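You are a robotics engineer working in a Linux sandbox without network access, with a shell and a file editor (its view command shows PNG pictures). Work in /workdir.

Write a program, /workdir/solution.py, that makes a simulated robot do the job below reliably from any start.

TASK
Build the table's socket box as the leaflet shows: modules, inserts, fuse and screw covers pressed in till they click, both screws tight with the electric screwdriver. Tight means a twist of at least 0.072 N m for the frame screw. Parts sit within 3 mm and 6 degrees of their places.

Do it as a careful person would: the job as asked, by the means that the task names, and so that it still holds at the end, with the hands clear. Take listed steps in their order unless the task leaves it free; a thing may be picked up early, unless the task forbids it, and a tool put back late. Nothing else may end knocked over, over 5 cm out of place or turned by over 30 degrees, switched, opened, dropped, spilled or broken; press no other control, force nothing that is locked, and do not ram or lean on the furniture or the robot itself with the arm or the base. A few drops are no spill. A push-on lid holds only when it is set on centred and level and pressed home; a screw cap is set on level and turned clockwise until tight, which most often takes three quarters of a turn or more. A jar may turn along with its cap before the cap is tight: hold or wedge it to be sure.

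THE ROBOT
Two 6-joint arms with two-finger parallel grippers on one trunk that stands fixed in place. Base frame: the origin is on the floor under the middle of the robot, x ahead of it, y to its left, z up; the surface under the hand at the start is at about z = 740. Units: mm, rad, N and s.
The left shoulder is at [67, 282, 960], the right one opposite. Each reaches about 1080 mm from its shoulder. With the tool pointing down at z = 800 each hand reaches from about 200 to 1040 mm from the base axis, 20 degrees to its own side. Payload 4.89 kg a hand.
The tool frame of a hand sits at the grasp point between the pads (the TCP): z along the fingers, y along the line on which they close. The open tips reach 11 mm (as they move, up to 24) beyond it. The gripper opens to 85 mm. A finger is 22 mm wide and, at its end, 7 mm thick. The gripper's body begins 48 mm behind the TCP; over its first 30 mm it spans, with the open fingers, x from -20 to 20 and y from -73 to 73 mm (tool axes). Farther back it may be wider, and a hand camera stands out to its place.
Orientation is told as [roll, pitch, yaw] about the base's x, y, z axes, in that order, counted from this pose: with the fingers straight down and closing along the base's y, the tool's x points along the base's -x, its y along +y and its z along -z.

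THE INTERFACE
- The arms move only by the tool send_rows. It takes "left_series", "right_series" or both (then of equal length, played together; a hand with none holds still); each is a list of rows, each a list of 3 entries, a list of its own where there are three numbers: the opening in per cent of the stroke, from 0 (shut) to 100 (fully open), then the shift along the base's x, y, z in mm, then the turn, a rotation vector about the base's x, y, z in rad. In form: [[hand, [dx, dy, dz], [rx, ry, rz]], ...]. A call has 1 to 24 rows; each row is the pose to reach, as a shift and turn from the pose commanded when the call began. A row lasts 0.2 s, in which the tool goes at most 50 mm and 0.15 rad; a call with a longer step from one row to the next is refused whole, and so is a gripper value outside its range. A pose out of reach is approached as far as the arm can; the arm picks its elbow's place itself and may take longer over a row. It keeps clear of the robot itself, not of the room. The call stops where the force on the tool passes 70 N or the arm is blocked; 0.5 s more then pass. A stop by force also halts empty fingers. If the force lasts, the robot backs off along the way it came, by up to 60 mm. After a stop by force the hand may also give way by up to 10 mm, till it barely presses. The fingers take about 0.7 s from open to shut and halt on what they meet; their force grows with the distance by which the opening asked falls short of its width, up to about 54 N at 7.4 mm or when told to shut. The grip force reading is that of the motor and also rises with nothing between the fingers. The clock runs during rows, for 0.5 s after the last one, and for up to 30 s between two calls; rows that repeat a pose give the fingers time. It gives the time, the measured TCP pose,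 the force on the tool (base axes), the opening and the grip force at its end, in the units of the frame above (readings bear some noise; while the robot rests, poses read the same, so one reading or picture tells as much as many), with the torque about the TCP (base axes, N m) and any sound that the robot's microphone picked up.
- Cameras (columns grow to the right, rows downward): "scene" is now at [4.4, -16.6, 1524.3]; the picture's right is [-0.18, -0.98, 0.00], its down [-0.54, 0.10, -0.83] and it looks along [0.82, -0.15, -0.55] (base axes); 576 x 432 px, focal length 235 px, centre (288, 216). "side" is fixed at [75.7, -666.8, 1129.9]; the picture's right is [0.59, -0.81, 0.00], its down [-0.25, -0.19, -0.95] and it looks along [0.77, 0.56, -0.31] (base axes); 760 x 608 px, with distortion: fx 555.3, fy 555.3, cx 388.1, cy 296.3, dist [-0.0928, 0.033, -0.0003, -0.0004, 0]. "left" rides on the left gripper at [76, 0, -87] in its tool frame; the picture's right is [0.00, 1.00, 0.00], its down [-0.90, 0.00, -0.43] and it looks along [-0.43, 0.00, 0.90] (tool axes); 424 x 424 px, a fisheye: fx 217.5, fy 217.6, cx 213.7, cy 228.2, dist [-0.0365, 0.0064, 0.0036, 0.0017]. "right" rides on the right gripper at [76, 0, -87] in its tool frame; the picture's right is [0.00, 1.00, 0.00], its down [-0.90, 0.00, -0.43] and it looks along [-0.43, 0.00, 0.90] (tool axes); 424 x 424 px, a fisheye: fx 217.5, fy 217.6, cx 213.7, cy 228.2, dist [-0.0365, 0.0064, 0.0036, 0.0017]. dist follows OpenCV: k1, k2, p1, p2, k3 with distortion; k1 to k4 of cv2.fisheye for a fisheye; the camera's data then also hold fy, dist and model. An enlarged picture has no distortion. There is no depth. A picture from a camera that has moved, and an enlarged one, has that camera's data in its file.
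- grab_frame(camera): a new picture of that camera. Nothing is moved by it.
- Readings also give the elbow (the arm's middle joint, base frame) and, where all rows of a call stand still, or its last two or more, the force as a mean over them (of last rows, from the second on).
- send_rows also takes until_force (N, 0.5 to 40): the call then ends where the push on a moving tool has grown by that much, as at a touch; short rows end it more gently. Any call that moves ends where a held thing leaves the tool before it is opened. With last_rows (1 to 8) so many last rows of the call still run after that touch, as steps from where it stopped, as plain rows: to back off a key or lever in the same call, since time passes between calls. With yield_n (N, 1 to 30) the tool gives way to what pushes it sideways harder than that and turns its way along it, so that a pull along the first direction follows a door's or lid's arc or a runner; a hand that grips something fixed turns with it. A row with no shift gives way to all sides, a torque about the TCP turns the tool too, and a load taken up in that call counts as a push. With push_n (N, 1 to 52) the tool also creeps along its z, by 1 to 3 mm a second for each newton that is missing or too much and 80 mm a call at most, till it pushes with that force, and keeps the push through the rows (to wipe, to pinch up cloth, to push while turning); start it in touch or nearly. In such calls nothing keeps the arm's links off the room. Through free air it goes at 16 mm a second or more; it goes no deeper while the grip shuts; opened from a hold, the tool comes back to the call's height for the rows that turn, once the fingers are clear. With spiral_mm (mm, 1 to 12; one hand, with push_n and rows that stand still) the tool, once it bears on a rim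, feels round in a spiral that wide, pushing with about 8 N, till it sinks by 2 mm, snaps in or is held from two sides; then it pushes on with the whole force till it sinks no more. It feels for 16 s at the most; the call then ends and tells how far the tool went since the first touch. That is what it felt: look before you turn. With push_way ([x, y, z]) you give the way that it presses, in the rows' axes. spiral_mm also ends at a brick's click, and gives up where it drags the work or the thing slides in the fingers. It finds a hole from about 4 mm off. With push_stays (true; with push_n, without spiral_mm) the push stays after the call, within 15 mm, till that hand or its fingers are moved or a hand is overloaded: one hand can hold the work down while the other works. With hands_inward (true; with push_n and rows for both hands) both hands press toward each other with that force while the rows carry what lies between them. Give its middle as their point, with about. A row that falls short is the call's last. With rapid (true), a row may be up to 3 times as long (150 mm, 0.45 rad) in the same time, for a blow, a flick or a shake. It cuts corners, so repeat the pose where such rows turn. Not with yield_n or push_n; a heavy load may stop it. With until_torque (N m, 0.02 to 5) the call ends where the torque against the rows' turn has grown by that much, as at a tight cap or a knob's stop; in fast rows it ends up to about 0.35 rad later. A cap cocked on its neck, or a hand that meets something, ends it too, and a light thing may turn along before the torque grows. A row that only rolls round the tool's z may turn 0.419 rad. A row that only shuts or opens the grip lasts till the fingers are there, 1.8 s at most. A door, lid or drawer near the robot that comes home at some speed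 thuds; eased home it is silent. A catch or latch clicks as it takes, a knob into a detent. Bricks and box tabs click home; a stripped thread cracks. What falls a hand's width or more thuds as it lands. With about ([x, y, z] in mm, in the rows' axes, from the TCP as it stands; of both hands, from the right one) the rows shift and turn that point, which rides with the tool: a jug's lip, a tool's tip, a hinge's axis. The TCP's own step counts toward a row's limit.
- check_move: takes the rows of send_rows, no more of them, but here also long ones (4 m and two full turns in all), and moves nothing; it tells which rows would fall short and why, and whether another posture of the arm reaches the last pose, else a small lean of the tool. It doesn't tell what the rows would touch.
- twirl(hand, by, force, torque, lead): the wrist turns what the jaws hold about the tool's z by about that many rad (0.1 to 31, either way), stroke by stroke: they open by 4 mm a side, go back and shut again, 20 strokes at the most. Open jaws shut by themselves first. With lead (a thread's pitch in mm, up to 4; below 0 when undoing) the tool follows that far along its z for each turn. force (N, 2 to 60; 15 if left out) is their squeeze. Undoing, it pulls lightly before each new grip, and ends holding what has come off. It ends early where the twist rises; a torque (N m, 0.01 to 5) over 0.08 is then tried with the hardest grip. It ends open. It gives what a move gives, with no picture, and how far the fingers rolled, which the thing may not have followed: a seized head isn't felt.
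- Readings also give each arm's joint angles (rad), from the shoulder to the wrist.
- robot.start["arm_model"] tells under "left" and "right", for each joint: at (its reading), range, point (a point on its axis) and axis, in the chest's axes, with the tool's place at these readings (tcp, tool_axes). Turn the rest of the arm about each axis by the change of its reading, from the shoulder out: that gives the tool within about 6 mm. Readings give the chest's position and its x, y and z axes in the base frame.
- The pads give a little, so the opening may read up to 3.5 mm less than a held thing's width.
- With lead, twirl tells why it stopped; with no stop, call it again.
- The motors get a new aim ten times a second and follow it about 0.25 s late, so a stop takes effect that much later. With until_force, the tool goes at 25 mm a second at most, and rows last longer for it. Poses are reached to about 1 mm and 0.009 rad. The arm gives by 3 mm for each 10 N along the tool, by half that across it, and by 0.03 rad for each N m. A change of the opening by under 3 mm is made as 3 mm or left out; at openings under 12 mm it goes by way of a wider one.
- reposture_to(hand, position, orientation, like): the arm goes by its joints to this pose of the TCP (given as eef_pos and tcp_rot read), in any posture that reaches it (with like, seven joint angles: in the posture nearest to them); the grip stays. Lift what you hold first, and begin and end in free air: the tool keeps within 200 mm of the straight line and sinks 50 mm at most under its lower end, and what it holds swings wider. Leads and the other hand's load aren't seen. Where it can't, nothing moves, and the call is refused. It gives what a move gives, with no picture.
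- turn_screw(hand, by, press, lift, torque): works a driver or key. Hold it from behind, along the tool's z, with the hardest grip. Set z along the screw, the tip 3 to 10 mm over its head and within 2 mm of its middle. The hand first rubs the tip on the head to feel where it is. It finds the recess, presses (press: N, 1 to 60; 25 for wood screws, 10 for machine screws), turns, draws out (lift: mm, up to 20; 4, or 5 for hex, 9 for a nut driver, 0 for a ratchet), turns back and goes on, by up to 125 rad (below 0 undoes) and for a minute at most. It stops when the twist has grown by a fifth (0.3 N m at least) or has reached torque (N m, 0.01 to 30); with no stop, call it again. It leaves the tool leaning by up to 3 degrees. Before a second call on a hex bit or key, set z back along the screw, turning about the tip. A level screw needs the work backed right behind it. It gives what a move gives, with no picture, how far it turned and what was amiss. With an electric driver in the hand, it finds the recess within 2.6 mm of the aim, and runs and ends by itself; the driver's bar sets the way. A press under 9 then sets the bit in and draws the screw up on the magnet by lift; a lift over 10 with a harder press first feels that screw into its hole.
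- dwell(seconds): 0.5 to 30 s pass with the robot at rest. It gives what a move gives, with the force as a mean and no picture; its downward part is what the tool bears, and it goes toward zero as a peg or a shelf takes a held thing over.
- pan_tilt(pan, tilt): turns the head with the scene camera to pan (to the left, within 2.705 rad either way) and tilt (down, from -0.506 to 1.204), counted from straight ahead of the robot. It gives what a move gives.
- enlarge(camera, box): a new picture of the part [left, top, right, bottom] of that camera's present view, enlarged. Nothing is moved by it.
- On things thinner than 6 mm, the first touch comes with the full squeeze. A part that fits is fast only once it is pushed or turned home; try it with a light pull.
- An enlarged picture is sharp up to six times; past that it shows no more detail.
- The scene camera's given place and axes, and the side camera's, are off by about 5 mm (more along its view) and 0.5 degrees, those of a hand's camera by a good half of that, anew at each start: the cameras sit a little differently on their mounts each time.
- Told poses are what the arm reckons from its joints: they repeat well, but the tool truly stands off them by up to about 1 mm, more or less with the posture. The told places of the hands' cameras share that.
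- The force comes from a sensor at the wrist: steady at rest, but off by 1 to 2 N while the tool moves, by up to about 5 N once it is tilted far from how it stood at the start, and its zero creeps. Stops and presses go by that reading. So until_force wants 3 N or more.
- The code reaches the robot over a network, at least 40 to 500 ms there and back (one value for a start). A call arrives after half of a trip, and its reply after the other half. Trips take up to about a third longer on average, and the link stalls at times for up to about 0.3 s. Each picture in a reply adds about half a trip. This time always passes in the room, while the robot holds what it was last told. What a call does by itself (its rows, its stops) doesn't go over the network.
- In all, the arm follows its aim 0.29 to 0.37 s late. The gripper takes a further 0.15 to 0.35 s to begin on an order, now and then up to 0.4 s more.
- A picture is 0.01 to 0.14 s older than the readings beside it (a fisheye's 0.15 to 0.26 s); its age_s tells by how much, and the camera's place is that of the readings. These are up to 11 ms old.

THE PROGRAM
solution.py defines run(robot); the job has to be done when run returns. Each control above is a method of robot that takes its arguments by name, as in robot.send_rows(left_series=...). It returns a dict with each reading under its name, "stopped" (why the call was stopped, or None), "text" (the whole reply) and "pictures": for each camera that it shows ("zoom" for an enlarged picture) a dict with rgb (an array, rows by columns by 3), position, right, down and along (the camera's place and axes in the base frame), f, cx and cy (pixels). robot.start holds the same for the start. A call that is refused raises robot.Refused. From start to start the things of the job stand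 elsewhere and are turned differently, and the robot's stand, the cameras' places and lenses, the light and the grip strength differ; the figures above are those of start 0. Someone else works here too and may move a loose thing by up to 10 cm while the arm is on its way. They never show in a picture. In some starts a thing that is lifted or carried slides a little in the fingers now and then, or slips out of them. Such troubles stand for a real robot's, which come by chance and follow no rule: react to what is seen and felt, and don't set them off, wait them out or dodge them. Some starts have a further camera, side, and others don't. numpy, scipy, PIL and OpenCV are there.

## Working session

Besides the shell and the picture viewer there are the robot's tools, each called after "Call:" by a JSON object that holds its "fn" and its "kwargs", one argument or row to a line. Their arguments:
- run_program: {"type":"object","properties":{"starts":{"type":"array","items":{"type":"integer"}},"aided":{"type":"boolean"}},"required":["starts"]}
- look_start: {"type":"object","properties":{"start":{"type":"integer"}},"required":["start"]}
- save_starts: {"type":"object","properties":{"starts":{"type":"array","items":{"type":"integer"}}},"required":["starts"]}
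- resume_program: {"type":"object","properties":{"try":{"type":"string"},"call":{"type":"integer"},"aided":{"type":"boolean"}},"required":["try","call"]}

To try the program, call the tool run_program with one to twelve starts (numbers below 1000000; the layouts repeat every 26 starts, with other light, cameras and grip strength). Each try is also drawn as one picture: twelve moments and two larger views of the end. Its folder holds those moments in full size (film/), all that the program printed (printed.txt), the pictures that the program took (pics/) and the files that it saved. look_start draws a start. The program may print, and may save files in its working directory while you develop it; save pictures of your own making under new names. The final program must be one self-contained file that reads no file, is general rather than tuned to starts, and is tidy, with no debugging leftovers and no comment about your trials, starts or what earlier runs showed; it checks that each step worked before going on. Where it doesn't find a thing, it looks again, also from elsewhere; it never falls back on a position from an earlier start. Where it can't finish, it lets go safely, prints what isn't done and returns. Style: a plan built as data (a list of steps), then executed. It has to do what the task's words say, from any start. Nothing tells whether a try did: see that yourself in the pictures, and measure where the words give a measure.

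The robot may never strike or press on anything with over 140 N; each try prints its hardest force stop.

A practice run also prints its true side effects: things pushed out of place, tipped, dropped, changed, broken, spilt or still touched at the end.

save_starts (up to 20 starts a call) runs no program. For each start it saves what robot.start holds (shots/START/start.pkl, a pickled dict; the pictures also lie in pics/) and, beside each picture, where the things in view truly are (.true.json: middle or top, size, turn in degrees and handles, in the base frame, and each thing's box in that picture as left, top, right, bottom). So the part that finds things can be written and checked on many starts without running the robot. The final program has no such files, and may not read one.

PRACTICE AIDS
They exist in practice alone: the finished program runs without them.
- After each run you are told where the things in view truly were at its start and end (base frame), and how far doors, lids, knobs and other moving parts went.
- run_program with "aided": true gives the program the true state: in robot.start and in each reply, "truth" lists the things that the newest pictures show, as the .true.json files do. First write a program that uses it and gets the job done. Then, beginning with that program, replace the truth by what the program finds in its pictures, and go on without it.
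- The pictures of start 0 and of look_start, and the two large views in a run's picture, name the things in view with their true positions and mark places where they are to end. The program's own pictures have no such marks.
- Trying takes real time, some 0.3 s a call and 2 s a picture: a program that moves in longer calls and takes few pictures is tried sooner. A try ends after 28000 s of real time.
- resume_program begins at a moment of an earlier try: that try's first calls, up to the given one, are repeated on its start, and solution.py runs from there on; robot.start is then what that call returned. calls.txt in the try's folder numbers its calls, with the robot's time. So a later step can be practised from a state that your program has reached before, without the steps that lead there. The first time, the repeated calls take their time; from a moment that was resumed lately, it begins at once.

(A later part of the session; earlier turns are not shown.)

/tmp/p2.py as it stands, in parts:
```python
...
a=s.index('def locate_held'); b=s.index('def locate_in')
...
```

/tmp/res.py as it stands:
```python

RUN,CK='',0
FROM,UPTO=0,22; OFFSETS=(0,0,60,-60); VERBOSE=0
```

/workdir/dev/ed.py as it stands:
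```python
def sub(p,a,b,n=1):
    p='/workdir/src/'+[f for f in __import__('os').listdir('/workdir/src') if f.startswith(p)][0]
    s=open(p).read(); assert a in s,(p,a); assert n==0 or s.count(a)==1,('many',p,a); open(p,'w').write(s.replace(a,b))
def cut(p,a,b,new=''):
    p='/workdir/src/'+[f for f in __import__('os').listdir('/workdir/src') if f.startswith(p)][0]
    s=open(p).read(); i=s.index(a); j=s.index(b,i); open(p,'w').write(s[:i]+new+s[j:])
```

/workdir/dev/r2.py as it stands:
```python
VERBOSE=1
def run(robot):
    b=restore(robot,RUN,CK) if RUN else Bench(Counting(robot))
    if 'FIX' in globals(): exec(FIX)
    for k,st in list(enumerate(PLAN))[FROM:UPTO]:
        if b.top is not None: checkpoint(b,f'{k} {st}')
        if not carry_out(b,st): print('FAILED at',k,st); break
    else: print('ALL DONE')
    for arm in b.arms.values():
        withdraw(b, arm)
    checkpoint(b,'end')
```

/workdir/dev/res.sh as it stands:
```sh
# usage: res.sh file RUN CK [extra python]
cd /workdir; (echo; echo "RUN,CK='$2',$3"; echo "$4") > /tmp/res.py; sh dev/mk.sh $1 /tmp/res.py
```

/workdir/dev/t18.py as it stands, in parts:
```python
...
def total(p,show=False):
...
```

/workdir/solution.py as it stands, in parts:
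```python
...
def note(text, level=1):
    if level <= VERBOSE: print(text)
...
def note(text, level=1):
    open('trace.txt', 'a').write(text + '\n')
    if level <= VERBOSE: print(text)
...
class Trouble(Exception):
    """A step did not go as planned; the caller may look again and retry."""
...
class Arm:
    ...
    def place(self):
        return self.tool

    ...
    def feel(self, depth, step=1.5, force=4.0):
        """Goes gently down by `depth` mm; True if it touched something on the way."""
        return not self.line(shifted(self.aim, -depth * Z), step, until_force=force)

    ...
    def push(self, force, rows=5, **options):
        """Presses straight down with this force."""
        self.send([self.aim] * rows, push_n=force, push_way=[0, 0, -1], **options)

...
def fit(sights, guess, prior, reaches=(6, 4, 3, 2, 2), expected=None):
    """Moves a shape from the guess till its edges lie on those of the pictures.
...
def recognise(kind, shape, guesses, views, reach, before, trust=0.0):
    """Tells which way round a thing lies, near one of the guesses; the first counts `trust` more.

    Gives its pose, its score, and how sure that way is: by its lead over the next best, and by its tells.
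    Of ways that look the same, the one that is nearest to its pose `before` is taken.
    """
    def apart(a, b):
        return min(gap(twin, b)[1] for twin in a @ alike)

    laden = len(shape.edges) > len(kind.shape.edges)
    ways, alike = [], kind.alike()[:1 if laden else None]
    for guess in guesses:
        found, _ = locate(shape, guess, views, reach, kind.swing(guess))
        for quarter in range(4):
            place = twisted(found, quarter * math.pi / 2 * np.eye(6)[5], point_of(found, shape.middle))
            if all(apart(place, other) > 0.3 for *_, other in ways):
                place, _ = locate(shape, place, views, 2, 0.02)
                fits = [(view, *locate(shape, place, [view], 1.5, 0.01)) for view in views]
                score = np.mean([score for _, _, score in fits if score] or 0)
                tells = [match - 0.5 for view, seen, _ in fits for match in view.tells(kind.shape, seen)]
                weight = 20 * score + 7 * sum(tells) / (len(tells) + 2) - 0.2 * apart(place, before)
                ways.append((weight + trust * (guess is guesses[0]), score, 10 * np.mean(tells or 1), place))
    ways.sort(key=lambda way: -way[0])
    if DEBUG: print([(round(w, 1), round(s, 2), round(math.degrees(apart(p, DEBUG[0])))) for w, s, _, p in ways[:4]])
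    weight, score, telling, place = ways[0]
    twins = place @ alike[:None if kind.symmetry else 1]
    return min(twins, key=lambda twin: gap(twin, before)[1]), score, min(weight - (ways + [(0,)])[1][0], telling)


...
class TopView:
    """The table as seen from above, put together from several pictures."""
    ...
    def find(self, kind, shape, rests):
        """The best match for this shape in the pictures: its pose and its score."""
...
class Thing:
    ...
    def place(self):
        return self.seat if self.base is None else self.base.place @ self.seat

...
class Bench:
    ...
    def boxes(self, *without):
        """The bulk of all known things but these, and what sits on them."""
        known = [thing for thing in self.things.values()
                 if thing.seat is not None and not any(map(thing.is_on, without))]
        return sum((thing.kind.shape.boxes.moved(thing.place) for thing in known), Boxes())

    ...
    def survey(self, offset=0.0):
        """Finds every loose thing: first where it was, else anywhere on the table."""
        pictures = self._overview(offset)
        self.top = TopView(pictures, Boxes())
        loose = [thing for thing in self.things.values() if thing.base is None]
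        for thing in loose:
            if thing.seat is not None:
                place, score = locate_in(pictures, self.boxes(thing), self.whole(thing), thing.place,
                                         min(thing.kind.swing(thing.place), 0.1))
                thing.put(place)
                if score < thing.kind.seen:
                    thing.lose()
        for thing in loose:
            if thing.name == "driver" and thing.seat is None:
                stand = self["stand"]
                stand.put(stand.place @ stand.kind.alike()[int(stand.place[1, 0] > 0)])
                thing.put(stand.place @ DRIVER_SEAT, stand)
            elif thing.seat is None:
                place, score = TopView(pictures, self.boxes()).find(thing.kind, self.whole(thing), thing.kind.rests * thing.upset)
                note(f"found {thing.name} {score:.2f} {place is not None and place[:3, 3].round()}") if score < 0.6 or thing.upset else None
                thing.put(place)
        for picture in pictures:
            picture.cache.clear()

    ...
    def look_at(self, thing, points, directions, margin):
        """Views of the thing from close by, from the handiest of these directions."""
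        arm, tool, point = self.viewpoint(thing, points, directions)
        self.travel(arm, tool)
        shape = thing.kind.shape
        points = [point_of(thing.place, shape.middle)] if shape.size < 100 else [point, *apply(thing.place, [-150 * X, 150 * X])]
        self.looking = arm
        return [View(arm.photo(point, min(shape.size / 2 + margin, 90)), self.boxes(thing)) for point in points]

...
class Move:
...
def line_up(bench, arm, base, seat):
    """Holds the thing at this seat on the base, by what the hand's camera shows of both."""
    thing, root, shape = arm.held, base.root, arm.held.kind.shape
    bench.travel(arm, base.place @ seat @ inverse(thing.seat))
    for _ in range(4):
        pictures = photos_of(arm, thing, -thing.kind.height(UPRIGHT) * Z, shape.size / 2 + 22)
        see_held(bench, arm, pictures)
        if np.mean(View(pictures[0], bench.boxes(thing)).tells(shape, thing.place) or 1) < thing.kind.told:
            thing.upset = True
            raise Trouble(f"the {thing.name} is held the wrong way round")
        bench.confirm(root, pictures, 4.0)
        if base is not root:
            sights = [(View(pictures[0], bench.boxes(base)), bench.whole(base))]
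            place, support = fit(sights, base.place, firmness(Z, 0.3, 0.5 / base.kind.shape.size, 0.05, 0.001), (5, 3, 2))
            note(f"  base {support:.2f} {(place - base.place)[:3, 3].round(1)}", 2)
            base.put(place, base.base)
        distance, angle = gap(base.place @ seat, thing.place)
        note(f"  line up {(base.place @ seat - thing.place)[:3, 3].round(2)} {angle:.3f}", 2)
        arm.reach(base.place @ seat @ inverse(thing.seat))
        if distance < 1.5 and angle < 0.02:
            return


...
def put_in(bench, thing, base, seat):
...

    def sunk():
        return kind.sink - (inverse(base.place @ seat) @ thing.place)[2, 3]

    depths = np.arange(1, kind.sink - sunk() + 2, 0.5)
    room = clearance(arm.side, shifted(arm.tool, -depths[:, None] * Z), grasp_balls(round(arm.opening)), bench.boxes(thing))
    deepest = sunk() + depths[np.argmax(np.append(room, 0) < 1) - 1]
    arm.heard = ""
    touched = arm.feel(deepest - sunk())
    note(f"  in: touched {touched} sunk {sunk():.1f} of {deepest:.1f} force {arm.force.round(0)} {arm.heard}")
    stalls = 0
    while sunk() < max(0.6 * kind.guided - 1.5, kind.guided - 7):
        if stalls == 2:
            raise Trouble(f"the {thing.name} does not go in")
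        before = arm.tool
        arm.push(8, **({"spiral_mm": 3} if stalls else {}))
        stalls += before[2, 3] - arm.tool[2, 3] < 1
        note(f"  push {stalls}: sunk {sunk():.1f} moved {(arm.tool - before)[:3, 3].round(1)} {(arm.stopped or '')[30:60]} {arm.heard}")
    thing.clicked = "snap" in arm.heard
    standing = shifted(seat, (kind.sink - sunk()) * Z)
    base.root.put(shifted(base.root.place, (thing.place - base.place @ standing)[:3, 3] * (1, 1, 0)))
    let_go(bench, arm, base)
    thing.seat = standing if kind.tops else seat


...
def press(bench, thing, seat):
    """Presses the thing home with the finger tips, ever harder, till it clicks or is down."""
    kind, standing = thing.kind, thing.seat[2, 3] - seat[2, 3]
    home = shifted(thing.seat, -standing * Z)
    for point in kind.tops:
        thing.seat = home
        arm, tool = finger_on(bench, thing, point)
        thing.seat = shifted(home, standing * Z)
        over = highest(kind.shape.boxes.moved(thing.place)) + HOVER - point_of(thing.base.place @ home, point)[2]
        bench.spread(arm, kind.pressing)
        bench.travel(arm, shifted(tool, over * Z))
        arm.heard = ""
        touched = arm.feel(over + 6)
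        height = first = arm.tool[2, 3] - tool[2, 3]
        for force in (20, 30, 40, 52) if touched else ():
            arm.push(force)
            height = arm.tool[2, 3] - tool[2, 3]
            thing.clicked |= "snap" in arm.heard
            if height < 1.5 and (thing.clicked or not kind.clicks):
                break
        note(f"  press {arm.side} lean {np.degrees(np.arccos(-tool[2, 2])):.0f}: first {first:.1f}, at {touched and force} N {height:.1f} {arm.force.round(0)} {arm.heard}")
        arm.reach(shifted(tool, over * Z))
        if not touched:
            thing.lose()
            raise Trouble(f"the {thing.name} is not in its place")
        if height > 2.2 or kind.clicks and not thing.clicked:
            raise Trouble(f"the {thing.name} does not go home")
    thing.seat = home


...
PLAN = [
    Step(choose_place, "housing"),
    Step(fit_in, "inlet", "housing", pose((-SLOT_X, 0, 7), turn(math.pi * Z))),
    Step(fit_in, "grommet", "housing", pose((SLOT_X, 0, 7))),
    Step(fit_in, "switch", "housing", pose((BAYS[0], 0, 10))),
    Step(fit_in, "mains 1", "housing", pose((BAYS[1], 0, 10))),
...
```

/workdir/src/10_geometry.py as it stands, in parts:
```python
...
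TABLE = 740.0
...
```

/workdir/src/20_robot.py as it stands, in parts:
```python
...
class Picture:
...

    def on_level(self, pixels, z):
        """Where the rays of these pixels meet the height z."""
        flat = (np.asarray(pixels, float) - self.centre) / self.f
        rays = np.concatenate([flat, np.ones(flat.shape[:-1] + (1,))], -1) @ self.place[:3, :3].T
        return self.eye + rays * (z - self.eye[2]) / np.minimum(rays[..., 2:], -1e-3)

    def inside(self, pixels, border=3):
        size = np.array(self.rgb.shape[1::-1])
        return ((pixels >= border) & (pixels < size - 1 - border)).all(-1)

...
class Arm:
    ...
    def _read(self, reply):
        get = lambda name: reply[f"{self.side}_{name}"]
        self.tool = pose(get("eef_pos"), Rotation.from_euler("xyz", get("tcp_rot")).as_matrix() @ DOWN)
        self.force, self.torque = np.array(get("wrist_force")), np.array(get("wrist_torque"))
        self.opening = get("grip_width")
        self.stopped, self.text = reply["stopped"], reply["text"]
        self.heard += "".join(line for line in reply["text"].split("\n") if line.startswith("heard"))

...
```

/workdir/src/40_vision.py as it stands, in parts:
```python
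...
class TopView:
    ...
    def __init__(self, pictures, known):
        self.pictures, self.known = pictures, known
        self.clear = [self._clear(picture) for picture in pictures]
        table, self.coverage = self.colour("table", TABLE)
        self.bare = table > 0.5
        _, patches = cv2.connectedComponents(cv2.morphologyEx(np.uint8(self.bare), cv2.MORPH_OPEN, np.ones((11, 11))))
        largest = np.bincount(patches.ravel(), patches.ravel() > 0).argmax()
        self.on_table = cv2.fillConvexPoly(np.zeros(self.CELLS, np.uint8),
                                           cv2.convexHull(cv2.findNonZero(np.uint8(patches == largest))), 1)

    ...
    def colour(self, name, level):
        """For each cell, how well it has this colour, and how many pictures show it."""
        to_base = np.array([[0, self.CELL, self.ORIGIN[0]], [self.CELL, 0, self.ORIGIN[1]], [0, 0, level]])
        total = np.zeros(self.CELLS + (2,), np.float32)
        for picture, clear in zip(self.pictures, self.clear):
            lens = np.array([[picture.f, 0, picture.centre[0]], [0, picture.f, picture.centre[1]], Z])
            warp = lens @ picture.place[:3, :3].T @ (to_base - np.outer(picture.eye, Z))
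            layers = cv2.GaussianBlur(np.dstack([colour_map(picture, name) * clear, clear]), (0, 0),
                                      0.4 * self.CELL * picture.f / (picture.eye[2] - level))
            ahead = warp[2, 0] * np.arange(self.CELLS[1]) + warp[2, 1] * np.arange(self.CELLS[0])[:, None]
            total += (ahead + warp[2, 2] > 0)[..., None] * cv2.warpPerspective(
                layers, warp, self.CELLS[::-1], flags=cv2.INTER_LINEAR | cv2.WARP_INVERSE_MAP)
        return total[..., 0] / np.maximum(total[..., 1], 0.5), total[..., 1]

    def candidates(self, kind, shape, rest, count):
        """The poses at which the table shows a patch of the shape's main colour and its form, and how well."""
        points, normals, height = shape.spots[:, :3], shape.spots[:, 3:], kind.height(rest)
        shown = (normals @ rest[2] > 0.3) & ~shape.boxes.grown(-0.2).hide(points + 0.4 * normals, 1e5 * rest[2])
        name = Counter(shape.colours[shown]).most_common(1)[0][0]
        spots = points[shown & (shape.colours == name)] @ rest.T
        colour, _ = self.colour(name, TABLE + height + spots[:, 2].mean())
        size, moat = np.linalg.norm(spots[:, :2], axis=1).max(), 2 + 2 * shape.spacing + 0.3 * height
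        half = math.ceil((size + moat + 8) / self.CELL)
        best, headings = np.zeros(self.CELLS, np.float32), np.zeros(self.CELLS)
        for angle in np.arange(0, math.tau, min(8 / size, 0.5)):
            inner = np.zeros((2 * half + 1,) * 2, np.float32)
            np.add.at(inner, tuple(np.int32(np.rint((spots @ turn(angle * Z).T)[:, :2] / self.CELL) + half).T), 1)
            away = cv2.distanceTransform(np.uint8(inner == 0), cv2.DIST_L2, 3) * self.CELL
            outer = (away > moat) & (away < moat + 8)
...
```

```bash
cd /workdir; python3 - <<'EOF'
exec(open('/workdir/dev/ed.py').read())
sub('70', '''    touched = arm.feel(deepest - sunk())
    note(f"  in: touched {touched} sunk''', '''    arm.feel(deepest - sunk())
    note(f"  in: touched {bool(arm.stopped)} sunk''')
cut('70', "    stalls = 0\n", "    thing.clicked = ", '''    stalls, enough = 0, max(0.6 * kind.guided - 1.5, kind.guided - 7)
    while sunk() < enough + 1 and stalls < 2 and "snap" not in arm.heard:
        before = arm.tool
        arm.push(8, **({"spiral_mm": 3} if stalls else {}))
        stalls += before[2, 3] - arm.tool[2, 3] < 1
        note(f"  push {stalls}: sunk {sunk():.1f} moved {(arm.tool - before)[:3, 3].round(1)} {(arm.stopped or '')[30:60]} {arm.heard}")
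    if sunk() < enough and "snap" not in arm.heard:
        raise Trouble(f"the {thing.name} does not go in")
''')
sub('70', '''        height = first = arm.tool[2, 3] - tool[2, 3]
''', '''        first = arm.tool[2, 3] - tool[2, 3]  # dev
        height = np.inf
''')
sub('70', "np.arccos(-tool[2, 2])):.0f}", "np.arccos(min(1, -tool[2, 2]))):.0f}")
sub('70', '''            place, support = fit(sights, base.place''', '''            place, _ = fit(sights, base.place''')
sub('70', '''note(f"  base {support:.2f}''', '''note(f"  base {_:.2f}''')
sub('55', "        self.looking = arm\n", "        self.looking = arm  # dev\n")
sub('55', "place, score = TopView(pictures, self.boxes()).find(", "place, _ = TopView(pictures, self.boxes()).find(")
sub('55', '''{thing.name} {score:.2f} {place is not None and place[:3, 3].round()}") if score < 0.6''', '''{thing.name} {_:.2f} {place is not None and place[:3, 3].round()}") if _ < 0.6''')
sub('40', "for w, s, _, p in ways[:4]])\n", "for w, s, _, p in ways[:4]])  # dev\n")
EOF
cat > dev/final.py <<'EOF'
import glob,re
text=''.join(open(f).read() for f in sorted(glob.glob('/workdir/src/*.py')) if '05_' not in f)
lines=[l for l in text.split('\n') if not re.match(r'\s*(note|trace)\(',l) and not l.endswith('# dev')]
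open('/workdir/solution.py','w').write(open('/workdir/dev/head.txt').read()+'\n'.join(lines))
print(len(lines),'lines; longest',sorted(map(len,lines))[-12:])
EOF
cat > dev/head.txt <<'EOF'
"""Builds the table's socket box as its leaflet shows.

The hands' cameras look the table over, and a model of each part is laid over the pictures to
find it. Each part is then taken, turned over on the table if need be, lined up over its place
by sight, put in by feel and pressed till it clicks. The screws are driven till the electric
driver's clutch clicks. The steps are listed in PLAN, at the end of the file; a step that goes
wrong is tried again after a new look at the table.
"""

EOF
python3 dev/final.py; python3 -m pyflakes solution.py 2>&1 | head; cat dev/mk.sh; python3 - <<'EOF'
import ast,re
src=open('/workdir/solution.py').read(); t=ast.parse(src)
# unused locals and top-level names
for f in ast.walk(t):
    if isinstance(f,ast.FunctionDef):
        st={n.id for n in ast.walk(f) if isinstance(n,ast.Name) and isinstance(n.ctx,ast.Store)}|{a.arg for a in f.args.args}
        ld={n.id for n in ast.walk(f) if isinstance(n,ast.Name) and isinstance(n.ctx,ast.Load)}
        u=st-ld-{'_','self'}
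        if u: print(f.name,u)
names=[n.name for n in ast.walk(t) if isinstance(n,(ast.FunctionDef,ast.ClassDef))]+[x.id for n in t.body if isinstance(n,ast.Assign) for tt in n.targets for x in ast.walk(tt) if isinstance(x,ast.Name)]
print([n for n in names if len(re.findall(r'\b'+n+r'\b',src))<2])
attrs={n.attr for n in ast.walk(t) if isinstance(n,ast.Attribute) and isinstance(n.ctx,ast.Store)}-{n.attr for n in ast.walk(t) if isinstance(n,ast.Attribute) and isinstance(n.ctx,ast.Load)}
print(attrs)
EOF
```

```text
2390 lines; longest [125, 126, 126, 127, 128, 129, 129, 130, 130, 130, 131, 138]
python3.13: No module named pyflakes
cd /workdir; cat src/*.py "$@" > solution.py; python3 -c "import solution"
['run', 'on_level', '__add__', '__str__']
{'coverage', 'text'}
```

```bash
cd /workdir; python3 - <<'EOF'
exec(open('/workdir/dev/ed.py').read())
cut('20', "    def on_level", "    def inside")
sub('20', '''        self.stopped, self.text = reply["stopped"], reply["text"]
''', '''        self.stopped = reply["stopped"]
        self.text = reply["text"]  # dev
''')
sub('40', '''        table, self.coverage = self.colour("table", TABLE)
        self.bare = table > 0.5
''', '''        self.bare = self.colour("table", TABLE) > 0.5
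''')
sub('40', '"""For each cell, how well it has this colour, and how many pictures show it."""', '"""For each cell, how well it has this colour in the pictures that show it."""')
sub('40', "np.maximum(total[..., 1], 0.5), total[..., 1]", "np.maximum(total[..., 1], 0.5)")
sub('40', "colour, _ = self.colour(", "colour = self.colour(")
EOF
grep -n "\.colour(" src/*.py; sh dev/res.sh dev/r2.py '' 0 "FROM,UPTO=0,22; OFFSETS=(0,0,60,-60); VERBOSE=0"
```

```text
src/40_vision.py:362:        self.bare = self.colour("table", TABLE) > 0.5
src/40_vision.py:401:        colour = self.colour(name, TABLE + height + spots[:, 2].mean())
```

Call:
{"fn": "run_program", "kwargs": {
  "starts": [27,29,31,32,34,39,40,41,42,43,46,47],
  "aided": true
}}

```text
start 27: the program ran to its end; ended at 1788 s after 886 calls; force stops 0; side effects: none; picture: runs/059_start27/film.png
truly, at the start (base frame, mm): socket box housing middle [838.0, 114.0, 760.0], turned -73.0 degrees; power inlet middle [759.0, -202.0, 753.0], turned 50.0 degrees; cable grommet middle [769.0, -131.0, 753.0], turned 24.0 degrees; trim frame middle [709.0, 85.0, 745.0], turned -90.0 degrees; switch module middle [763.0, 510.0, 763.0], turned 108.0 degrees; mains module middle [659.0, 315.0, 762.0], turned 109.0 degrees; mains module middle [671.0, 445.0, 762.0], turned -25.0 degrees; charger module middle [996.0, 367.0, 762.0], turned -53.0 degrees; grey jack carrier middle [862.0, 379.0, 762.0], turned -30.0 degrees; beige jack carrier middle [767.0, 409.0, 762.0], turned 137.0 degrees; blue network insert middle [973.0, 6.0, 747.0], turned 124.0 degrees; yellow network insert middle [749.0, -269.0, 747.0], turned -126.0 degrees; purple video insert middle [723.0, -143.0, 747.0], turned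 -74.0 degrees; green audio insert middle [647.0, 62.0, 747.0], turned 107.0 degrees; fuse carrier middle [806.0, -379.0, 746.0], turned 56.0 degrees; frame screw middle [849.0, -93.0, 744.0], turned -140.0 degrees
truly, at the end (base frame, mm): socket box housing middle [838.0, 114.0, 760.0], turned -74.0 degrees; power inlet middle [789.0, 280.0, 767.0], turned 106.0 degrees; cable grommet middle [887.0, -53.0, 767.0], turned -74.0 degrees; trim frame middle [838.0, 114.0, 785.0], turned -74.0 degrees; switch module middle [804.0, 231.0, 771.0], turned -74.0 degrees; mains module middle [831.0, 137.0, 770.0], turned 106.0 degrees; mains module middle [817.0, 184.0, 770.0], turned -74.0 degrees; charger module middle [845.0, 90.0, 770.0], turned -74.0 degrees; grey jack carrier middle [859.0, 43.0, 770.0], turned -74.0 degrees; beige jack carrier middle [873.0, -4.0, 770.0], turned -74.0 degrees; blue network insert middle [856.0, 53.0, 782.0], turned 106.0 degrees; yellow network insert middle [862.0, 33.0, 782.0], turned -73.0 degrees; purple video insert middle [870.0, 6.0, 782.0], turned -73.0 degrees; green audio insert middle [876.0, -14.0, 782.0], turned -74.0 degrees; fuse carrier middle [807.0, 221.0, 784.0], turned -149.0 degrees; frame screw middle [882.0, -35.0, 785.0], turned 123.0 degrees
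put in the screw 2: the left arm did not get through (stopped in row 19 (left hand): the held thing left the tool; the commanded pose is now the measured one)
ALL DONE

start 29: the program ran to its end; ended at 2060 s after 946 calls; force stops 0; side effects: none; picture: runs/059_start29/film.png
truly, at the start (base frame, mm): socket box housing middle [865.0, 67.0, 760.0], turned 86.0 degrees; power inlet middle [690.0, -316.0, 753.0], turned 99.0 degrees; cable grommet middle [985.0, 26.0, 753.0], turned 126.0 degrees; trim frame middle [715.0, 81.0, 745.0], turned -88.0 degrees; switch module middle [811.0, 404.0, 763.0], turned -111.0 degrees; mains module middle [670.0, 369.0, 762.0], turned 57.0 degrees; mains module middle [774.0, 576.0, 762.0], turned 11.0 degrees; charger module middle [826.0, 322.0, 762.0], turned 136.0 degrees; grey jack carrier middle [953.0, 323.0, 762.0], turned 33.0 degrees; beige jack carrier middle [1043.0, 446.0, 762.0], turned -47.0 degrees; blue network insert middle [929.0, -354.0, 747.0], turned 39.0 degrees; yellow network insert middle [933.0, -297.0, 747.0], turned 155.0 degrees; purple video insert middle [732.0, -137.0, 747.0], turned 151.0 degrees; green audio insert middle [787.0, -41.0, 747.0], turned 177.0 degrees; fuse carrier middle [652.0, -88.0, 746.0], turned -141.0 degrees; screw cover middle [676.0, -413.0, 745.0], turned 156.0 degrees
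truly, at the end (base frame, mm): socket box housing middle [863.0, 67.0, 760.0], turned 85.0 degrees; power inlet middle [849.0, -105.0, 767.0], turned -95.0 degrees; cable grommet middle [878.0, 240.0, 767.0], turned 85.0 degrees; trim frame middle [863.0, 67.0, 785.0], turned -95.0 degrees; switch module middle [853.0, -55.0, 771.0], turned 86.0 degrees; mains module middle [857.0, -6.0, 770.0], turned 85.0 degrees; mains module middle [861.0, 43.0, 770.0], turned -95.0 degrees; charger module middle [865.0, 92.0, 770.0], turned 85.0 degrees; grey jack carrier middle [869.0, 140.0, 770.0], turned 85.0 degrees; beige jack carrier middle [873.0, 189.0, 770.0], turned 85.0 degrees; blue network insert middle [869.0, 130.0, 782.0], turned 85.0 degrees; yellow network insert middle [870.0, 151.0, 782.0], turned 87.0 degrees; purple video insert middle [873.0, 179.0, 782.0], turned 85.0 degrees; green audio insert middle [874.0, 200.0, 782.0], turned 85.0 degrees; fuse carrier middle [854.0, -44.0, 784.0], turned -171.0 degrees; screw cover middle [850.0, -88.0, 797.0], turned -113.0 degrees
ALL DONE

start 31: the program ran to its end; ended at 2096 s after 947 calls; force stops 0; side effects: none; picture: runs/059_start31/film.png
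truly, at the start (base frame, mm): socket box housing middle [811.0, -48.0, 760.0], turned -96.0 degrees; power inlet middle [736.0, -331.0, 753.0], turned 111.0 degrees; cable grommet middle [926.0, -140.0, 753.0], turned -71.0 degrees; trim frame middle [701.0, -32.0, 745.0], turned -88.0 degrees; switch module middle [910.0, 160.0, 763.0], turned 161.0 degrees; mains module middle [932.0, 29.0, 762.0], turned 122.0 degrees; mains module middle [808.0, 285.0, 762.0], turned -163.0 degrees; charger module middle [749.0, 421.0, 762.0], turned 76.0 degrees; grey jack carrier middle [707.0, 285.0, 762.0], turned 101.0 degrees; beige jack carrier middle [982.0, 314.0, 762.0], turned -47.0 degrees; blue network insert middle [888.0, -188.0, 747.0], turned 123.0 degrees; yellow network insert middle [707.0, -276.0, 747.0], turned -119.0 degrees; purple video insert middle [659.0, -292.0, 747.0], turned 28.0 degrees; green audio insert middle [774.0, -560.0, 747.0], turned 161.0 degrees; fuse carrier middle [757.0, -512.0, 746.0], turned -59.0 degrees; frame screw middle [691.0, -440.0, 744.0], turned 167.0 degrees
truly, at the end (base frame, mm): socket box housing middle [811.0, -48.0, 760.0], turned -96.0 degrees; power inlet middle [830.0, 125.0, 767.0], turned 84.0 degrees; cable grommet middle [793.0, -221.0, 767.0], turned -96.0 degrees; trim frame middle [811.0, -48.0, 785.0], turned -96.0 degrees; switch module middle [825.0, 74.0, 771.0], turned -96.0 degrees; mains module middle [814.0, -24.0, 770.0], turned 84.0 degrees; mains module middle [820.0, 25.0, 770.0], turned 84.0 degrees; charger module middle [809.0, -72.0, 770.0], turned 84.0 degrees; grey jack carrier middle [804.0, -121.0, 770.0], turned -96.0 degrees; beige jack carrier middle [798.0, -170.0,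 770.0], turned -96.0 degrees; blue network insert middle [805.0, -111.0, 782.0], turned 83.0 degrees; yellow network insert middle [802.0, -132.0, 782.0], turned -96.0 degrees; purple video insert middle [799.0, -159.0, 782.0], turned -96.0 degrees; green audio insert middle [797.0, -180.0, 782.0], turned -94.0 degrees; fuse carrier middle [824.0, 63.0, 784.0], turned -156.0 degrees; frame screw middle [795.0, -202.0, 785.0], turned 84.0 degrees
fit in the mains 1: the mains 1 is not where it was
ALL DONE

start 32: the program ran to its end; ended at 1778 s after 905 calls; force stops 0; side effects: none; picture: runs/059_start32/film.png
truly, at the start (base frame, mm): socket box housing middle [796.0, 59.0, 760.0], turned -94.0 degrees; power inlet middle [922.0, -59.0, 753.0], turned 177.0 degrees; cable grommet middle [709.0, -197.0, 753.0], turned -30.0 degrees; trim frame middle [710.0, 50.0, 745.0], turned -90.0 degrees; switch module middle [854.0, 348.0, 763.0], turned -163.0 degrees; mains module middle [669.0, 453.0, 762.0], turned 22.0 degrees; mains module middle [919.0, 504.0, 762.0], turned -17.0 degrees; charger module middle [888.0, 236.0, 762.0], turned 167.0 degrees; grey jack carrier middle [756.0, 309.0, 762.0], turned 27.0 degrees; beige jack carrier middle [751.0, 417.0, 762.0], turned -163.0 degrees; blue network insert middle [657.0, -360.0, 747.0], turned 164.0 degrees; yellow network insert middle [653.0, 29.0, 747.0], turned 171.0 degrees; purple video insert middle [746.0, -362.0, 747.0], turned 128.0 degrees; green audio insert middle [909.0, -5.0, 747.0], turned -148.0 degrees; fuse carrier middle [729.0, -267.0, 746.0], turned 6.0 degrees; frame screw middle [655.0, -110.0, 744.0], turned -58.0 degrees
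truly, at the end (base frame, mm): socket box housing middle [795.0, 59.0, 760.0], turned -93.0 degrees; power inlet middle [806.0, 233.0, 767.0], turned 87.0 degrees; cable grommet middle [785.0, -114.0, 767.0], turned -93.0 degrees; trim frame middle [796.0, 59.0, 785.0], turned -93.0 degrees; switch module middle [803.0, 182.0, 771.0], turned -94.0 degrees; mains module middle [800.0, 133.0, 770.0], turned -94.0 degrees; mains module middle [797.0, 84.0, 770.0], turned -93.0 degrees; charger module middle [794.0, 35.0, 770.0], turned 87.0 degrees; grey jack carrier middle [791.0, -14.0, 770.0], turned -93.0 degrees; beige jack carrier middle [788.0, -63.0, 770.0], turned -93.0 degrees; blue network insert middle [792.0, -4.0, 782.0], turned 87.0 degrees; yellow network insert middle [791.0, -25.0, 782.0], turned -95.0 degrees; purple video insert middle [789.0, -53.0, 782.0], turned -92.0 degrees; green audio insert middle [788.0, -74.0, 782.0], turned -94.0 degrees; fuse carrier middle [802.0, 171.0, 784.0], turned -169.0 degrees; frame screw middle [805.0, 214.0, 785.0], turned -25.0 degrees
put in the screw 2: the fingers missed the screw 2
ALL DONE

start 34: the program ran to its end; ended at 2668 s after 1103 calls; force stops 0; side effects: none; picture: runs/059_start34/film.png
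truly, at the start (base frame, mm): socket box housing middle [782.0, 17.0, 760.0], turned 78.0 degrees; power inlet middle [735.0, -316.0, 753.0], turned 14.0 degrees; cable grommet middle [910.0, -397.0, 753.0], turned -100.0 degrees; trim frame middle [655.0, 40.0, 745.0], turned -85.0 degrees; switch module middle [852.0, 258.0, 763.0], turned -145.0 degrees; mains module middle [693.0, 500.0, 762.0], turned 21.0 degrees; mains module middle [870.0, 498.0, 762.0], turned 80.0 degrees; charger module middle [799.0, 396.0, 762.0], turned 11.0 degrees; grey jack carrier middle [925.0, 311.0, 762.0], turned -89.0 degrees; beige jack carrier middle [748.0, 273.0, 762.0], turned -45.0 degrees; blue network insert middle [886.0, -103.0, 747.0], turned -162.0 degrees; yellow network insert middle [760.0, -422.0, 747.0], turned 97.0 degrees; purple video insert middle [674.0, -425.0, 747.0], turned -173.0 degrees; green audio insert middle [769.0, -265.0, 747.0], turned 12.0 degrees; fuse carrier middle [977.0, -184.0, 746.0], turned -165.0 degrees; frame screw middle [959.0, 60.0, 744.0], turned 138.0 degrees
truly, at the end (base frame, mm): socket box housing middle [778.0, 17.0, 760.0], turned 79.0 degrees; power inlet middle [745.0, -153.0, 767.0], turned -101.0 degrees; cable grommet middle [810.0, 187.0, 767.0], turned 79.0 degrees; trim frame middle [778.0, 17.0, 785.0], turned -101.0 degrees; switch module middle [755.0, -104.0, 772.0], turned 79.0 degrees; mains module middle [764.0, -55.0, 770.0], turned -101.0 degrees; mains module middle [773.0, -7.0, 770.0], turned -101.0 degrees; charger module middle [782.0, 41.0, 770.0], turned -101.0 degrees; grey jack carrier middle [792.0, 89.0, 770.0], turned 79.0 degrees; beige jack carrier middle [801.0, 137.0, 770.0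], turned 79.0 degrees; blue network insert middle [790.0, 79.0, 782.0], turned -101.0 degrees; yellow network insert middle [793.0, 99.0, 782.0], turned -100.0 degrees; purple video insert middle [799.0, 127.0, 782.0], turned 81.0 degrees; green audio insert middle [803.0, 147.0, 782.0], turned 80.0 degrees; fuse carrier middle [757.0, -93.0, 784.0], turned 135.0 degrees; frame screw middle [749.0, -136.0, 785.0], turned 70.0 degrees
fit in the grommet: the grommet is not where it was
put in the driver: the driver does not go in
put in the driver: the driver can't be put down
ALL DONE

start 39: the program ran to its end; ended at 1928 s after 888 calls; force stops 0; side effects: none; picture: runs/059_start39/film.png
truly, at the start (base frame, mm): socket box housing middle [836.0, 3.0, 760.0], turned -92.0 degrees; power inlet middle [655.0, -305.0, 753.0], turned 28.0 degrees; cable grommet middle [738.0, -291.0, 753.0], turned -125.0 degrees; trim frame middle [673.0, -5.0, 745.0], turned -86.0 degrees; switch module middle [671.0, 236.0, 763.0], turned -155.0 degrees; mains module middle [928.0, 268.0, 762.0], turned -30.0 degrees; mains module middle [1036.0, 366.0, 762.0], turned -56.0 degrees; charger module middle [867.0, 349.0, 762.0], turned -109.0 degrees; grey jack carrier middle [756.0, 373.0, 762.0], turned 19.0 degrees; beige jack carrier middle [925.0, 88.0, 762.0], turned -35.0 degrees; blue network insert middle [881.0, -321.0, 747.0], turned 97.0 degrees; yellow network insert middle [973.0, -351.0, 747.0], turned -51.0 degrees; purple video insert middle [943.0, -180.0, 747.0], turned 96.0 degrees; green audio insert middle [741.0, -232.0, 747.0], turned -52.0 degrees; fuse carrier middle [956.0, -30.0, 746.0], turned 4.0 degrees; frame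 screw middle [945.0, 20.0, 744.0], turned 123.0 degrees
truly, at the end (base frame, mm): socket box housing middle [837.0, 3.0, 760.0], turned -92.0 degrees; power inlet middle [842.0, 176.0, 767.0], turned 88.0 degrees; cable grommet middle [831.0, -170.0, 767.0], turned -92.0 degrees; trim frame middle [836.0, 3.0, 785.0], turned -92.0 degrees; switch module middle [840.0, 126.0, 771.0], turned -92.0 degrees; mains module middle [839.0, 77.0, 770.0], turned -92.0 degrees; mains module middle [837.0, 28.0, 770.0], turned -92.0 degrees; charger module middle [836.0, -21.0, 770.0], turned -92.0 degrees; grey jack carrier middle [834.0, -70.0, 770.0], turned -92.0 degrees; beige jack carrier middle [833.0, -119.0, 770.0], turned -92.0 degrees; blue network insert middle [835.0, -60.0, 782.0], turned -92.0 degrees; yellow network insert middle [834.0, -81.0, 782.0], turned -92.0 degrees; purple video insert middle [833.0, -109.0, 782.0], turned 88.0 degrees; green audio insert middle [832.0, -130.0, 782.0], turned -92.0 degrees; fuse carrier middle [840.0, 115.0, 784.0], turned -135.0 degrees; frame screw middle [841.0, 158.0, 785.0], turned 18.0 degrees
ALL DONE

start 40: the program ran to its end; ended at 1005 s after 456 calls; force stops 0; side effects: none; picture: runs/059_start40/film.png
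truly, at the start (base frame, mm): socket box housing middle [815.0, -22.0, 760.0], turned 91.0 degrees; power inlet middle [648.0, -281.0, 753.0], turned -176.0 degrees; cable grommet middle [643.0, -394.0, 753.0], turned 153.0 degrees; trim frame middle [731.0, -16.0, 745.0], turned -89.0 degrees; switch module middle [939.0, 121.0, 763.0], turned 86.0 degrees; mains module middle [782.0, 239.0, 762.0], turned 102.0 degrees; mains module middle [878.0, 367.0, 762.0], turned 45.0 degrees; charger module middle [712.0, 442.0, 762.0], turned -115.0 degrees; grey jack carrier middle [853.0, 267.0, 762.0], turned 21.0 degrees; beige jack carrier middle [765.0, 366.0, 762.0], turned -110.0 degrees; blue network insert middle [901.0, -424.0, 747.0], turned 54.0 degrees; yellow network insert middle [879.0, 52.0, 747.0], turned -144.0 degrees; purple video insert middle [948.0, -77.0, 747.0], turned -130.0 degrees; green audio insert middle [880.0, -102.0, 747.0], turned -132.0 degrees; fuse carrier middle [651.0, -158.0, 746.0], turned 29.0 degrees; frame screw middle [642.0, -117.0, 743.0], turned -145.0 degrees
truly, at the end (base frame, mm): socket box housing middle [815.0, -22.0, 760.0], turned 91.0 degrees; power inlet middle [819.0, -196.0, 767.0], turned -89.0 degrees; cable grommet middle [811.0, 151.0, 767.0], turned 92.0 degrees; trim frame middle [731.0, -16.0, 745.0], turned -89.0 degrees; switch module middle [818.0, -144.0, 772.0], turned 91.0 degrees; mains module middle [817.0, -95.0, 770.0], turned -88.0 degrees; mains module middle [816.0, -47.0, 770.0], turned -89.0 degrees; charger module middle [815.0, 2.0, 770.0], turned 91.0 degrees; grey jack carrier middle [813.0, 51.0, 770.0], turned 91.0 degrees; beige jack carrier middle [802.0, 321.0, 762.0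], turned 65.0 degrees; blue network insert middle [894.0, 328.0, 753.0], turned -10.0 degrees; yellow network insert middle [879.0, 52.0, 747.0], turned -144.0 degrees; purple video insert middle [792.0, 293.0, 753.0], turned -111.0 degrees; green audio insert middle [880.0, -102.0, 747.0], turned -132.0 degrees; fuse carrier middle [651.0, -158.0, 746.0], turned 29.0 degrees; frame screw middle [642.0, -117.0, 743.0], turned -145.0 degrees
fit carrier the beige carrier: the beige carrier is not where it was
fit carrier the beige carrier: the left arm finds no free way
fit carrier the beige carrier: the left arm finds no free way
fit carrier the beige carrier: the left arm finds no free way
FAILED at 8 fit carrier the beige carrier

start 41: the program ran to its end; ended at 2133 s after 870 calls; force stops 0; side effects: none; picture: runs/059_start41/film.png
truly, at the start (base frame, mm): socket box housing middle [812.0, 65.0, 760.0], turned 91.0 degrees; power inlet middle [645.0, 38.0, 753.0], turned 109.0 degrees; cable grommet middle [728.0, -328.0, 753.0], turned 150.0 degrees; trim frame middle [731.0, 39.0, 745.0], turned -91.0 degrees; switch module middle [946.0, 483.0, 763.0], turned 102.0 degrees; mains module middle [920.0, 213.0, 762.0], turned -165.0 degrees; mains module middle [921.0, 356.0, 762.0], turned 6.0 degrees; charger module middle [842.0, 387.0, 762.0], turned -12.0 degrees; grey jack carrier middle [731.0, 455.0, 762.0], turned 103.0 degrees; beige jack carrier middle [747.0, 304.0, 762.0], turned 5.0 degrees; blue network insert middle [685.0, -188.0, 747.0], turned 44.0 degrees; yellow network insert middle [931.0, 2.0, 747.0], turned 18.0 degrees; purple video insert middle [902.0, -55.0, 747.0], turned 54.0 degrees; green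 audio insert middle [732.0, -235.0, 747.0], turned 158.0 degrees; fuse carrier middle [877.0, -379.0, 746.0], turned -52.0 degrees; frame screw middle [867.0, -462.0, 743.0], turned -119.0 degrees
truly, at the end (base frame, mm): socket box housing middle [811.0, 66.0, 760.0], turned 91.0 degrees; power inlet middle [814.0, -107.0, 767.0], turned -89.0 degrees; cable grommet middle [807.0, 239.0, 767.0], turned 91.0 degrees; trim frame middle [811.0, 66.0, 785.0], turned -89.0 degrees; switch module middle [813.0, -57.0, 772.0], turned 91.0 degrees; mains module middle [812.0, -8.0, 770.0], turned 91.0 degrees; mains module middle [811.0, 41.0, 770.0], turned -89.0 degrees; charger module middle [810.0, 90.0, 770.0], turned -89.0 degrees; grey jack carrier middle [809.0, 139.0, 770.0], turned 91.0 degrees; beige jack carrier middle [808.0, 188.0, 770.0], turned 91.0 degrees; blue network insert middle [809.0, 129.0, 782.0], turned 91.0 degrees; yellow network insert middle [809.0, 150.0, 782.0], turned 92.0 degrees; purple video insert middle [808.0, 178.0, 782.0], turned 91.0 degrees; green audio insert middle [808.0, 199.0, 782.0], turned -89.0 degrees; fuse carrier middle [813.0, -46.0, 784.0], turned 166.0 degrees; frame screw middle [814.0, -89.0, 785.0], turned 131.0 degrees
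ALL DONE

start 42: the program ran to its end; ended at 2535 s after 1288 calls; force stops 0; side effects: none; picture: runs/059_start42/film.png
truly, at the start (base frame, mm): socket box housing middle [843.0, -102.0, 760.0], turned -86.0 degrees; power inlet middle [763.0, -486.0, 753.0], turned -158.0 degrees; cable grommet middle [942.0, -210.0, 753.0], turned 34.0 degrees; trim frame middle [716.0, -77.0, 745.0], turned -90.0 degrees; switch module middle [756.0, 157.0, 763.0], turned 3.0 degrees; mains module middle [945.0, 123.0, 762.0], turned -150.0 degrees; mains module middle [1000.0, -73.0, 762.0], turned 65.0 degrees; charger module middle [682.0, 280.0, 762.0], turned -159.0 degrees; grey jack carrier middle [770.0, 313.0, 762.0], turned -140.0 degrees; beige jack carrier middle [845.0, 156.0, 762.0], turned -143.0 degrees; blue network insert middle [653.0, -171.0, 747.0], turned 46.0 degrees; yellow network insert middle [832.0, -562.0, 747.0], turned 144.0 degrees; purple video insert middle [700.0, -288.0, 747.0], turned 148.0 degrees; green audio insert middle [767.0, -389.0, 747.0], turned -81.0 degrees; fuse carrier middle [697.0, -532.0, 746.0], turned 153.0 degrees; frame screw middle [696.0, -452.0, 744.0], turned 159.0 degrees
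truly, at the end (base frame, mm): socket box housing middle [843.0, -102.0, 760.0], turned -86.0 degrees; power inlet middle [833.0, 71.0, 767.0], turned 94.0 degrees; cable grommet middle [854.0, -275.0, 767.0], turned -86.0 degrees; trim frame middle [843.0, -102.0, 785.0], turned -86.0 degrees; switch module middle [836.0, 20.0, 771.0], turned -87.0 degrees; mains module middle [839.0, -29.0, 770.0], turned 93.0 degrees; mains module middle [842.0, -78.0, 770.0], turned 94.0 degrees; charger module middle [845.0, -127.0, 770.0], turned 94.0 degrees; grey jack carrier middle [848.0, -175.0, 770.0], turned -86.0 degrees; beige jack carrier middle [851.0, -224.0, 770.0], turned -87.0 degrees; blue network insert middle [847.0, -165.0, 782.0], turned 93.0 degrees; yellow network insert middle [849.0, -186.0, 782.0], turned -87.0 degrees; purple video insert middle [850.0, -214.0, 782.0], turned -88.0 degrees; green audio insert middle [852.0, -235.0, 782.0], turned -84.0 degrees; fuse carrier middle [836.0, 9.0, 784.0], turned -147.0 degrees; frame screw middle [834.0, 53.0, 785.0], turned 47.0 degrees
tighten the screw 2: the screw 2 does not tighten
tighten the screw 2: the screw 2 does not tighten
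tighten the screw 2: the screw 2 does not tighten
tighten the screw 2: the screw 2 does not tighten
FAILED at 18 tighten the screw 2

start 43: the program ran to its end; ended at 1850 s after 970 calls; force stops 0; side effects: none; picture: runs/059_start43/film.png
truly, at the start (base frame, mm): socket box housing middle [830.0, 100.0, 760.0], turned -90.0 degrees; power inlet middle [697.0, -154.0, 753.0], turned -53.0 degrees; cable grommet middle [970.0, 19.0, 753.0], turned 56.0 degrees; trim frame middle [712.0, 193.0, 745.0], turned -104.0 degrees; switch module middle [787.0, 443.0, 763.0], turned 17.0 degrees; mains module middle [949.0, 516.0, 762.0], turned -19.0 degrees; mains module middle [678.0, 517.0, 762.0], turned -98.0 degrees; charger module middle [963.0, 143.0, 762.0], turned -160.0 degrees; grey jack carrier middle [917.0, 367.0, 762.0], turned -40.0 degrees; beige jack carrier middle [939.0, 282.0, 762.0], turned -114.0 degrees; blue network insert middle [757.0, -318.0, 747.0], turned 149.0 degrees; yellow network insert middle [969.0, -296.0, 747.0], turned 165.0 degrees; purple video insert middle [716.0, -56.0, 747.0], turned -87.0 degrees; green audio insert middle [724.0, -270.0, 747.0], turned 54.0 degrees; fuse carrier middle [632.0, -259.0, 746.0], turned 81.0 degrees; screw cover middle [720.0, -412.0, 745.0], turned -39.0 degrees
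truly, at the end (base frame, mm): socket box housing middle [829.0, 100.0, 760.0], turned -90.0 degrees; power inlet middle [828.0, 274.0, 767.0], turned 91.0 degrees; cable grommet middle [830.0, -73.0, 767.0], turned -90.0 degrees; trim frame middle [828.0, 101.0, 785.0], turned 90.0 degrees; switch module middle [828.0, 223.0, 771.0], turned -90.0 degrees; mains module middle [828.0, 174.0, 770.0], turned -90.0 degrees; mains module middle [829.0, 125.0, 770.0], turned 90.0 degrees; charger module middle [829.0, 76.0, 770.0], turned -90.0 degrees; grey jack carrier middle [829.0, 27.0, 770.0], turned -90.0 degrees; beige jack carrier middle [830.0, -22.0, 770.0], turned -90.0 degrees; blue network insert middle [829.0, 37.0, 782.0], turned -89.0 degrees; yellow network insert middle [830.0, 16.0, 782.0], turned -89.0 degrees; purple video insert middle [830.0, -12.0, 782.0], turned 90.0 degrees; green audio insert middle [830.0, -33.0, 782.0], turned -90.0 degrees; fuse carrier middle [828.0, 212.0, 784.0], turned -150.0 degrees; frame screw middle [828.0, 255.0, 785.0], turned 12.0 degrees
put in the screw 2: the fingers missed the screw 2
fit in the cover 2: the cover 2 does not go in
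ALL DONE

start 46: the program ran to its end; ended at 2895 s after 1278 calls; force stops 0; side effects: none; picture: runs/059_start46/film.png
truly, at the start (base frame, mm): socket box housing middle [791.0, -4.0, 760.0], turned 91.0 degrees; power inlet middle [888.0, -93.0, 753.0], turned -174.0 degrees; cable grommet middle [624.0, -105.0, 753.0], turned 90.0 degrees; trim frame middle [703.0, -62.0, 745.0], turned -89.0 degrees; switch module middle [797.0, 235.0, 763.0], turned 20.0 degrees; mains module middle [891.0, 35.0, 762.0], turned 124.0 degrees; mains module middle [737.0, 396.0, 762.0], turned -117.0 degrees; charger module middle [710.0, 259.0, 762.0], turned 140.0 degrees; grey jack carrier middle [893.0, 159.0, 762.0], turned -135.0 degrees; beige jack carrier middle [956.0, 365.0, 762.0], turned -161.0 degrees; blue network insert middle [853.0, -528.0, 747.0], turned -45.0 degrees; yellow network insert middle [734.0, -285.0, 747.0], turned -169.0 degrees; purple video insert middle [930.0, -445.0, 747.0], turned 168.0 degrees; green audio insert middle [736.0, -498.0, 747.0], turned -83.0 degrees; fuse carrier middle [860.0, -183.0, 746.0], turned 52.0 degrees; frame screw middle [885.0, -52.0, 744.0], turned -56.0 degrees
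truly, at the end (base frame, mm): socket box housing middle [789.0, -5.0, 760.0], turned 90.0 degrees; power inlet middle [789.0, -178.0, 767.0], turned -90.0 degrees; cable grommet middle [789.0, 169.0, 767.0], turned 90.0 degrees; trim frame middle [789.0, -4.0, 785.0], turned -90.0 degrees; switch module middle [789.0, -128.0, 771.0], turned 90.0 degrees; mains module middle [789.0, -79.0, 770.0], turned 90.0 degrees; mains module middle [789.0, -30.0, 770.0], turned 90.0 degrees; charger module middle [789.0, 19.0, 770.0], turned 90.0 degrees; grey jack carrier middle [789.0, 68.0, 770.0], turned 90.0 degrees; beige jack carrier middle [789.0, 117.0, 770.0], turned 90.0 degrees; blue network insert middle [789.0, 58.0, 782.0], turned -91.0 degrees; yellow network insert middle [789.0, 79.0, 782.0], turned 91.0 degrees; purple video insert middle [789.0, 107.0, 782.0], turned -90.0 degrees; green audio insert middle [789.0, 128.0, 782.0], turned -90.0 degrees; fuse carrier middle [789.0, -117.0, 784.0], turned 156.0 degrees; frame screw middle [789.0, -160.0, 785.0], turned -89.0 degrees
fit carrier the grey carrier: the fingers did not get down to the blue insert
fit carrier the grey carrier: the left arm did not get through (stopped in row 14 (left hand): the held thing left the tool; the commanded pose is now the measured one)
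fit carrier the grey carrier: the blue insert is not where it was
fit carrier the beige carrier: the right arm did not get through (stopped in row 3 (right hand): the held thing left the tool; the commanded pose is now the measured one)
fit carrier the beige carrier: the left arm did not get through (stopped in row 7 (left hand): the held thing left the tool; the commanded pose is now the measured one)
ALL DONE

start 47: the program ran to its end; ended at 2047 s after 950 calls; force stops 0; side effects: none; picture: runs/059_start47/film.png
truly, at the start (base frame, mm): socket box housing middle [830.0, 100.0, 760.0], turned -90.0 degrees; power inlet middle [721.0, 19.0, 753.0], turned 95.0 degrees; cable grommet middle [917.0, -60.0, 753.0], turned 33.0 degrees; trim frame middle [649.0, 58.0, 745.0], turned 91.0 degrees; switch module middle [816.0, 369.0, 763.0], turned -62.0 degrees; mains module middle [916.0, 255.0, 762.0], turned -101.0 degrees; mains module middle [812.0, 467.0, 762.0], turned 117.0 degrees; charger module middle [660.0, 512.0, 762.0], turned 6.0 degrees; grey jack carrier middle [899.0, 436.0, 762.0], turned -66.0 degrees; beige jack carrier middle [677.0, 415.0, 762.0], turned 8.0 degrees; blue network insert middle [746.0, -166.0, 747.0], turned -123.0 degrees; yellow network insert middle [738.0, 201.0, 747.0], turned -36.0 degrees; purple video insert middle [796.0, -417.0, 747.0], turned -150.0 degrees; green audio insert middle [883.0, -240.0, 747.0], turned 87.0 degrees; fuse carrier middle [791.0, -270.0, 746.0], turned -154.0 degrees; frame screw middle [683.0, -190.0, 744.0], turned 87.0 degrees
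truly, at the end (base frame, mm): socket box housing middle [830.0, 100.0, 760.0], turned -90.0 degrees; power inlet middle [830.0, 273.0, 767.0], turned 90.0 degrees; cable grommet middle [830.0, -73.0, 767.0], turned -90.0 degrees; trim frame middle [830.0, 100.0, 785.0], turned 90.0 degrees; switch module middle [830.0, 222.0, 771.0], turned -90.0 degrees; mains module middle [830.0, 124.0, 770.0], turned 90.0 degrees; mains module middle [830.0, 173.0, 770.0], turned 90.0 degrees; charger module middle [830.0, 75.0, 770.0], turned -90.0 degrees; grey jack carrier middle [830.0, 26.0, 770.0], turned -90.0 degrees; beige jack carrier middle [830.0, -23.0, 770.0], turned -90.0 degrees; blue network insert middle [830.0, 37.0, 782.0], turned 89.0 degrees; yellow network insert middle [830.0, 16.0, 782.0], turned -91.0 degrees; purple video insert middle [830.0, -12.0, 782.0], turned 91.0 degrees; green audio insert middle [830.0, -33.0, 782.0], turned -89.0 degrees; fuse carrier middle [830.0, 211.0, 784.0], turned -130.0 degrees; frame screw middle [830.0, 255.0, 785.0], turned 22.0 degrees
fit in the grommet: the grommet is not where it was
ALL DONE
```

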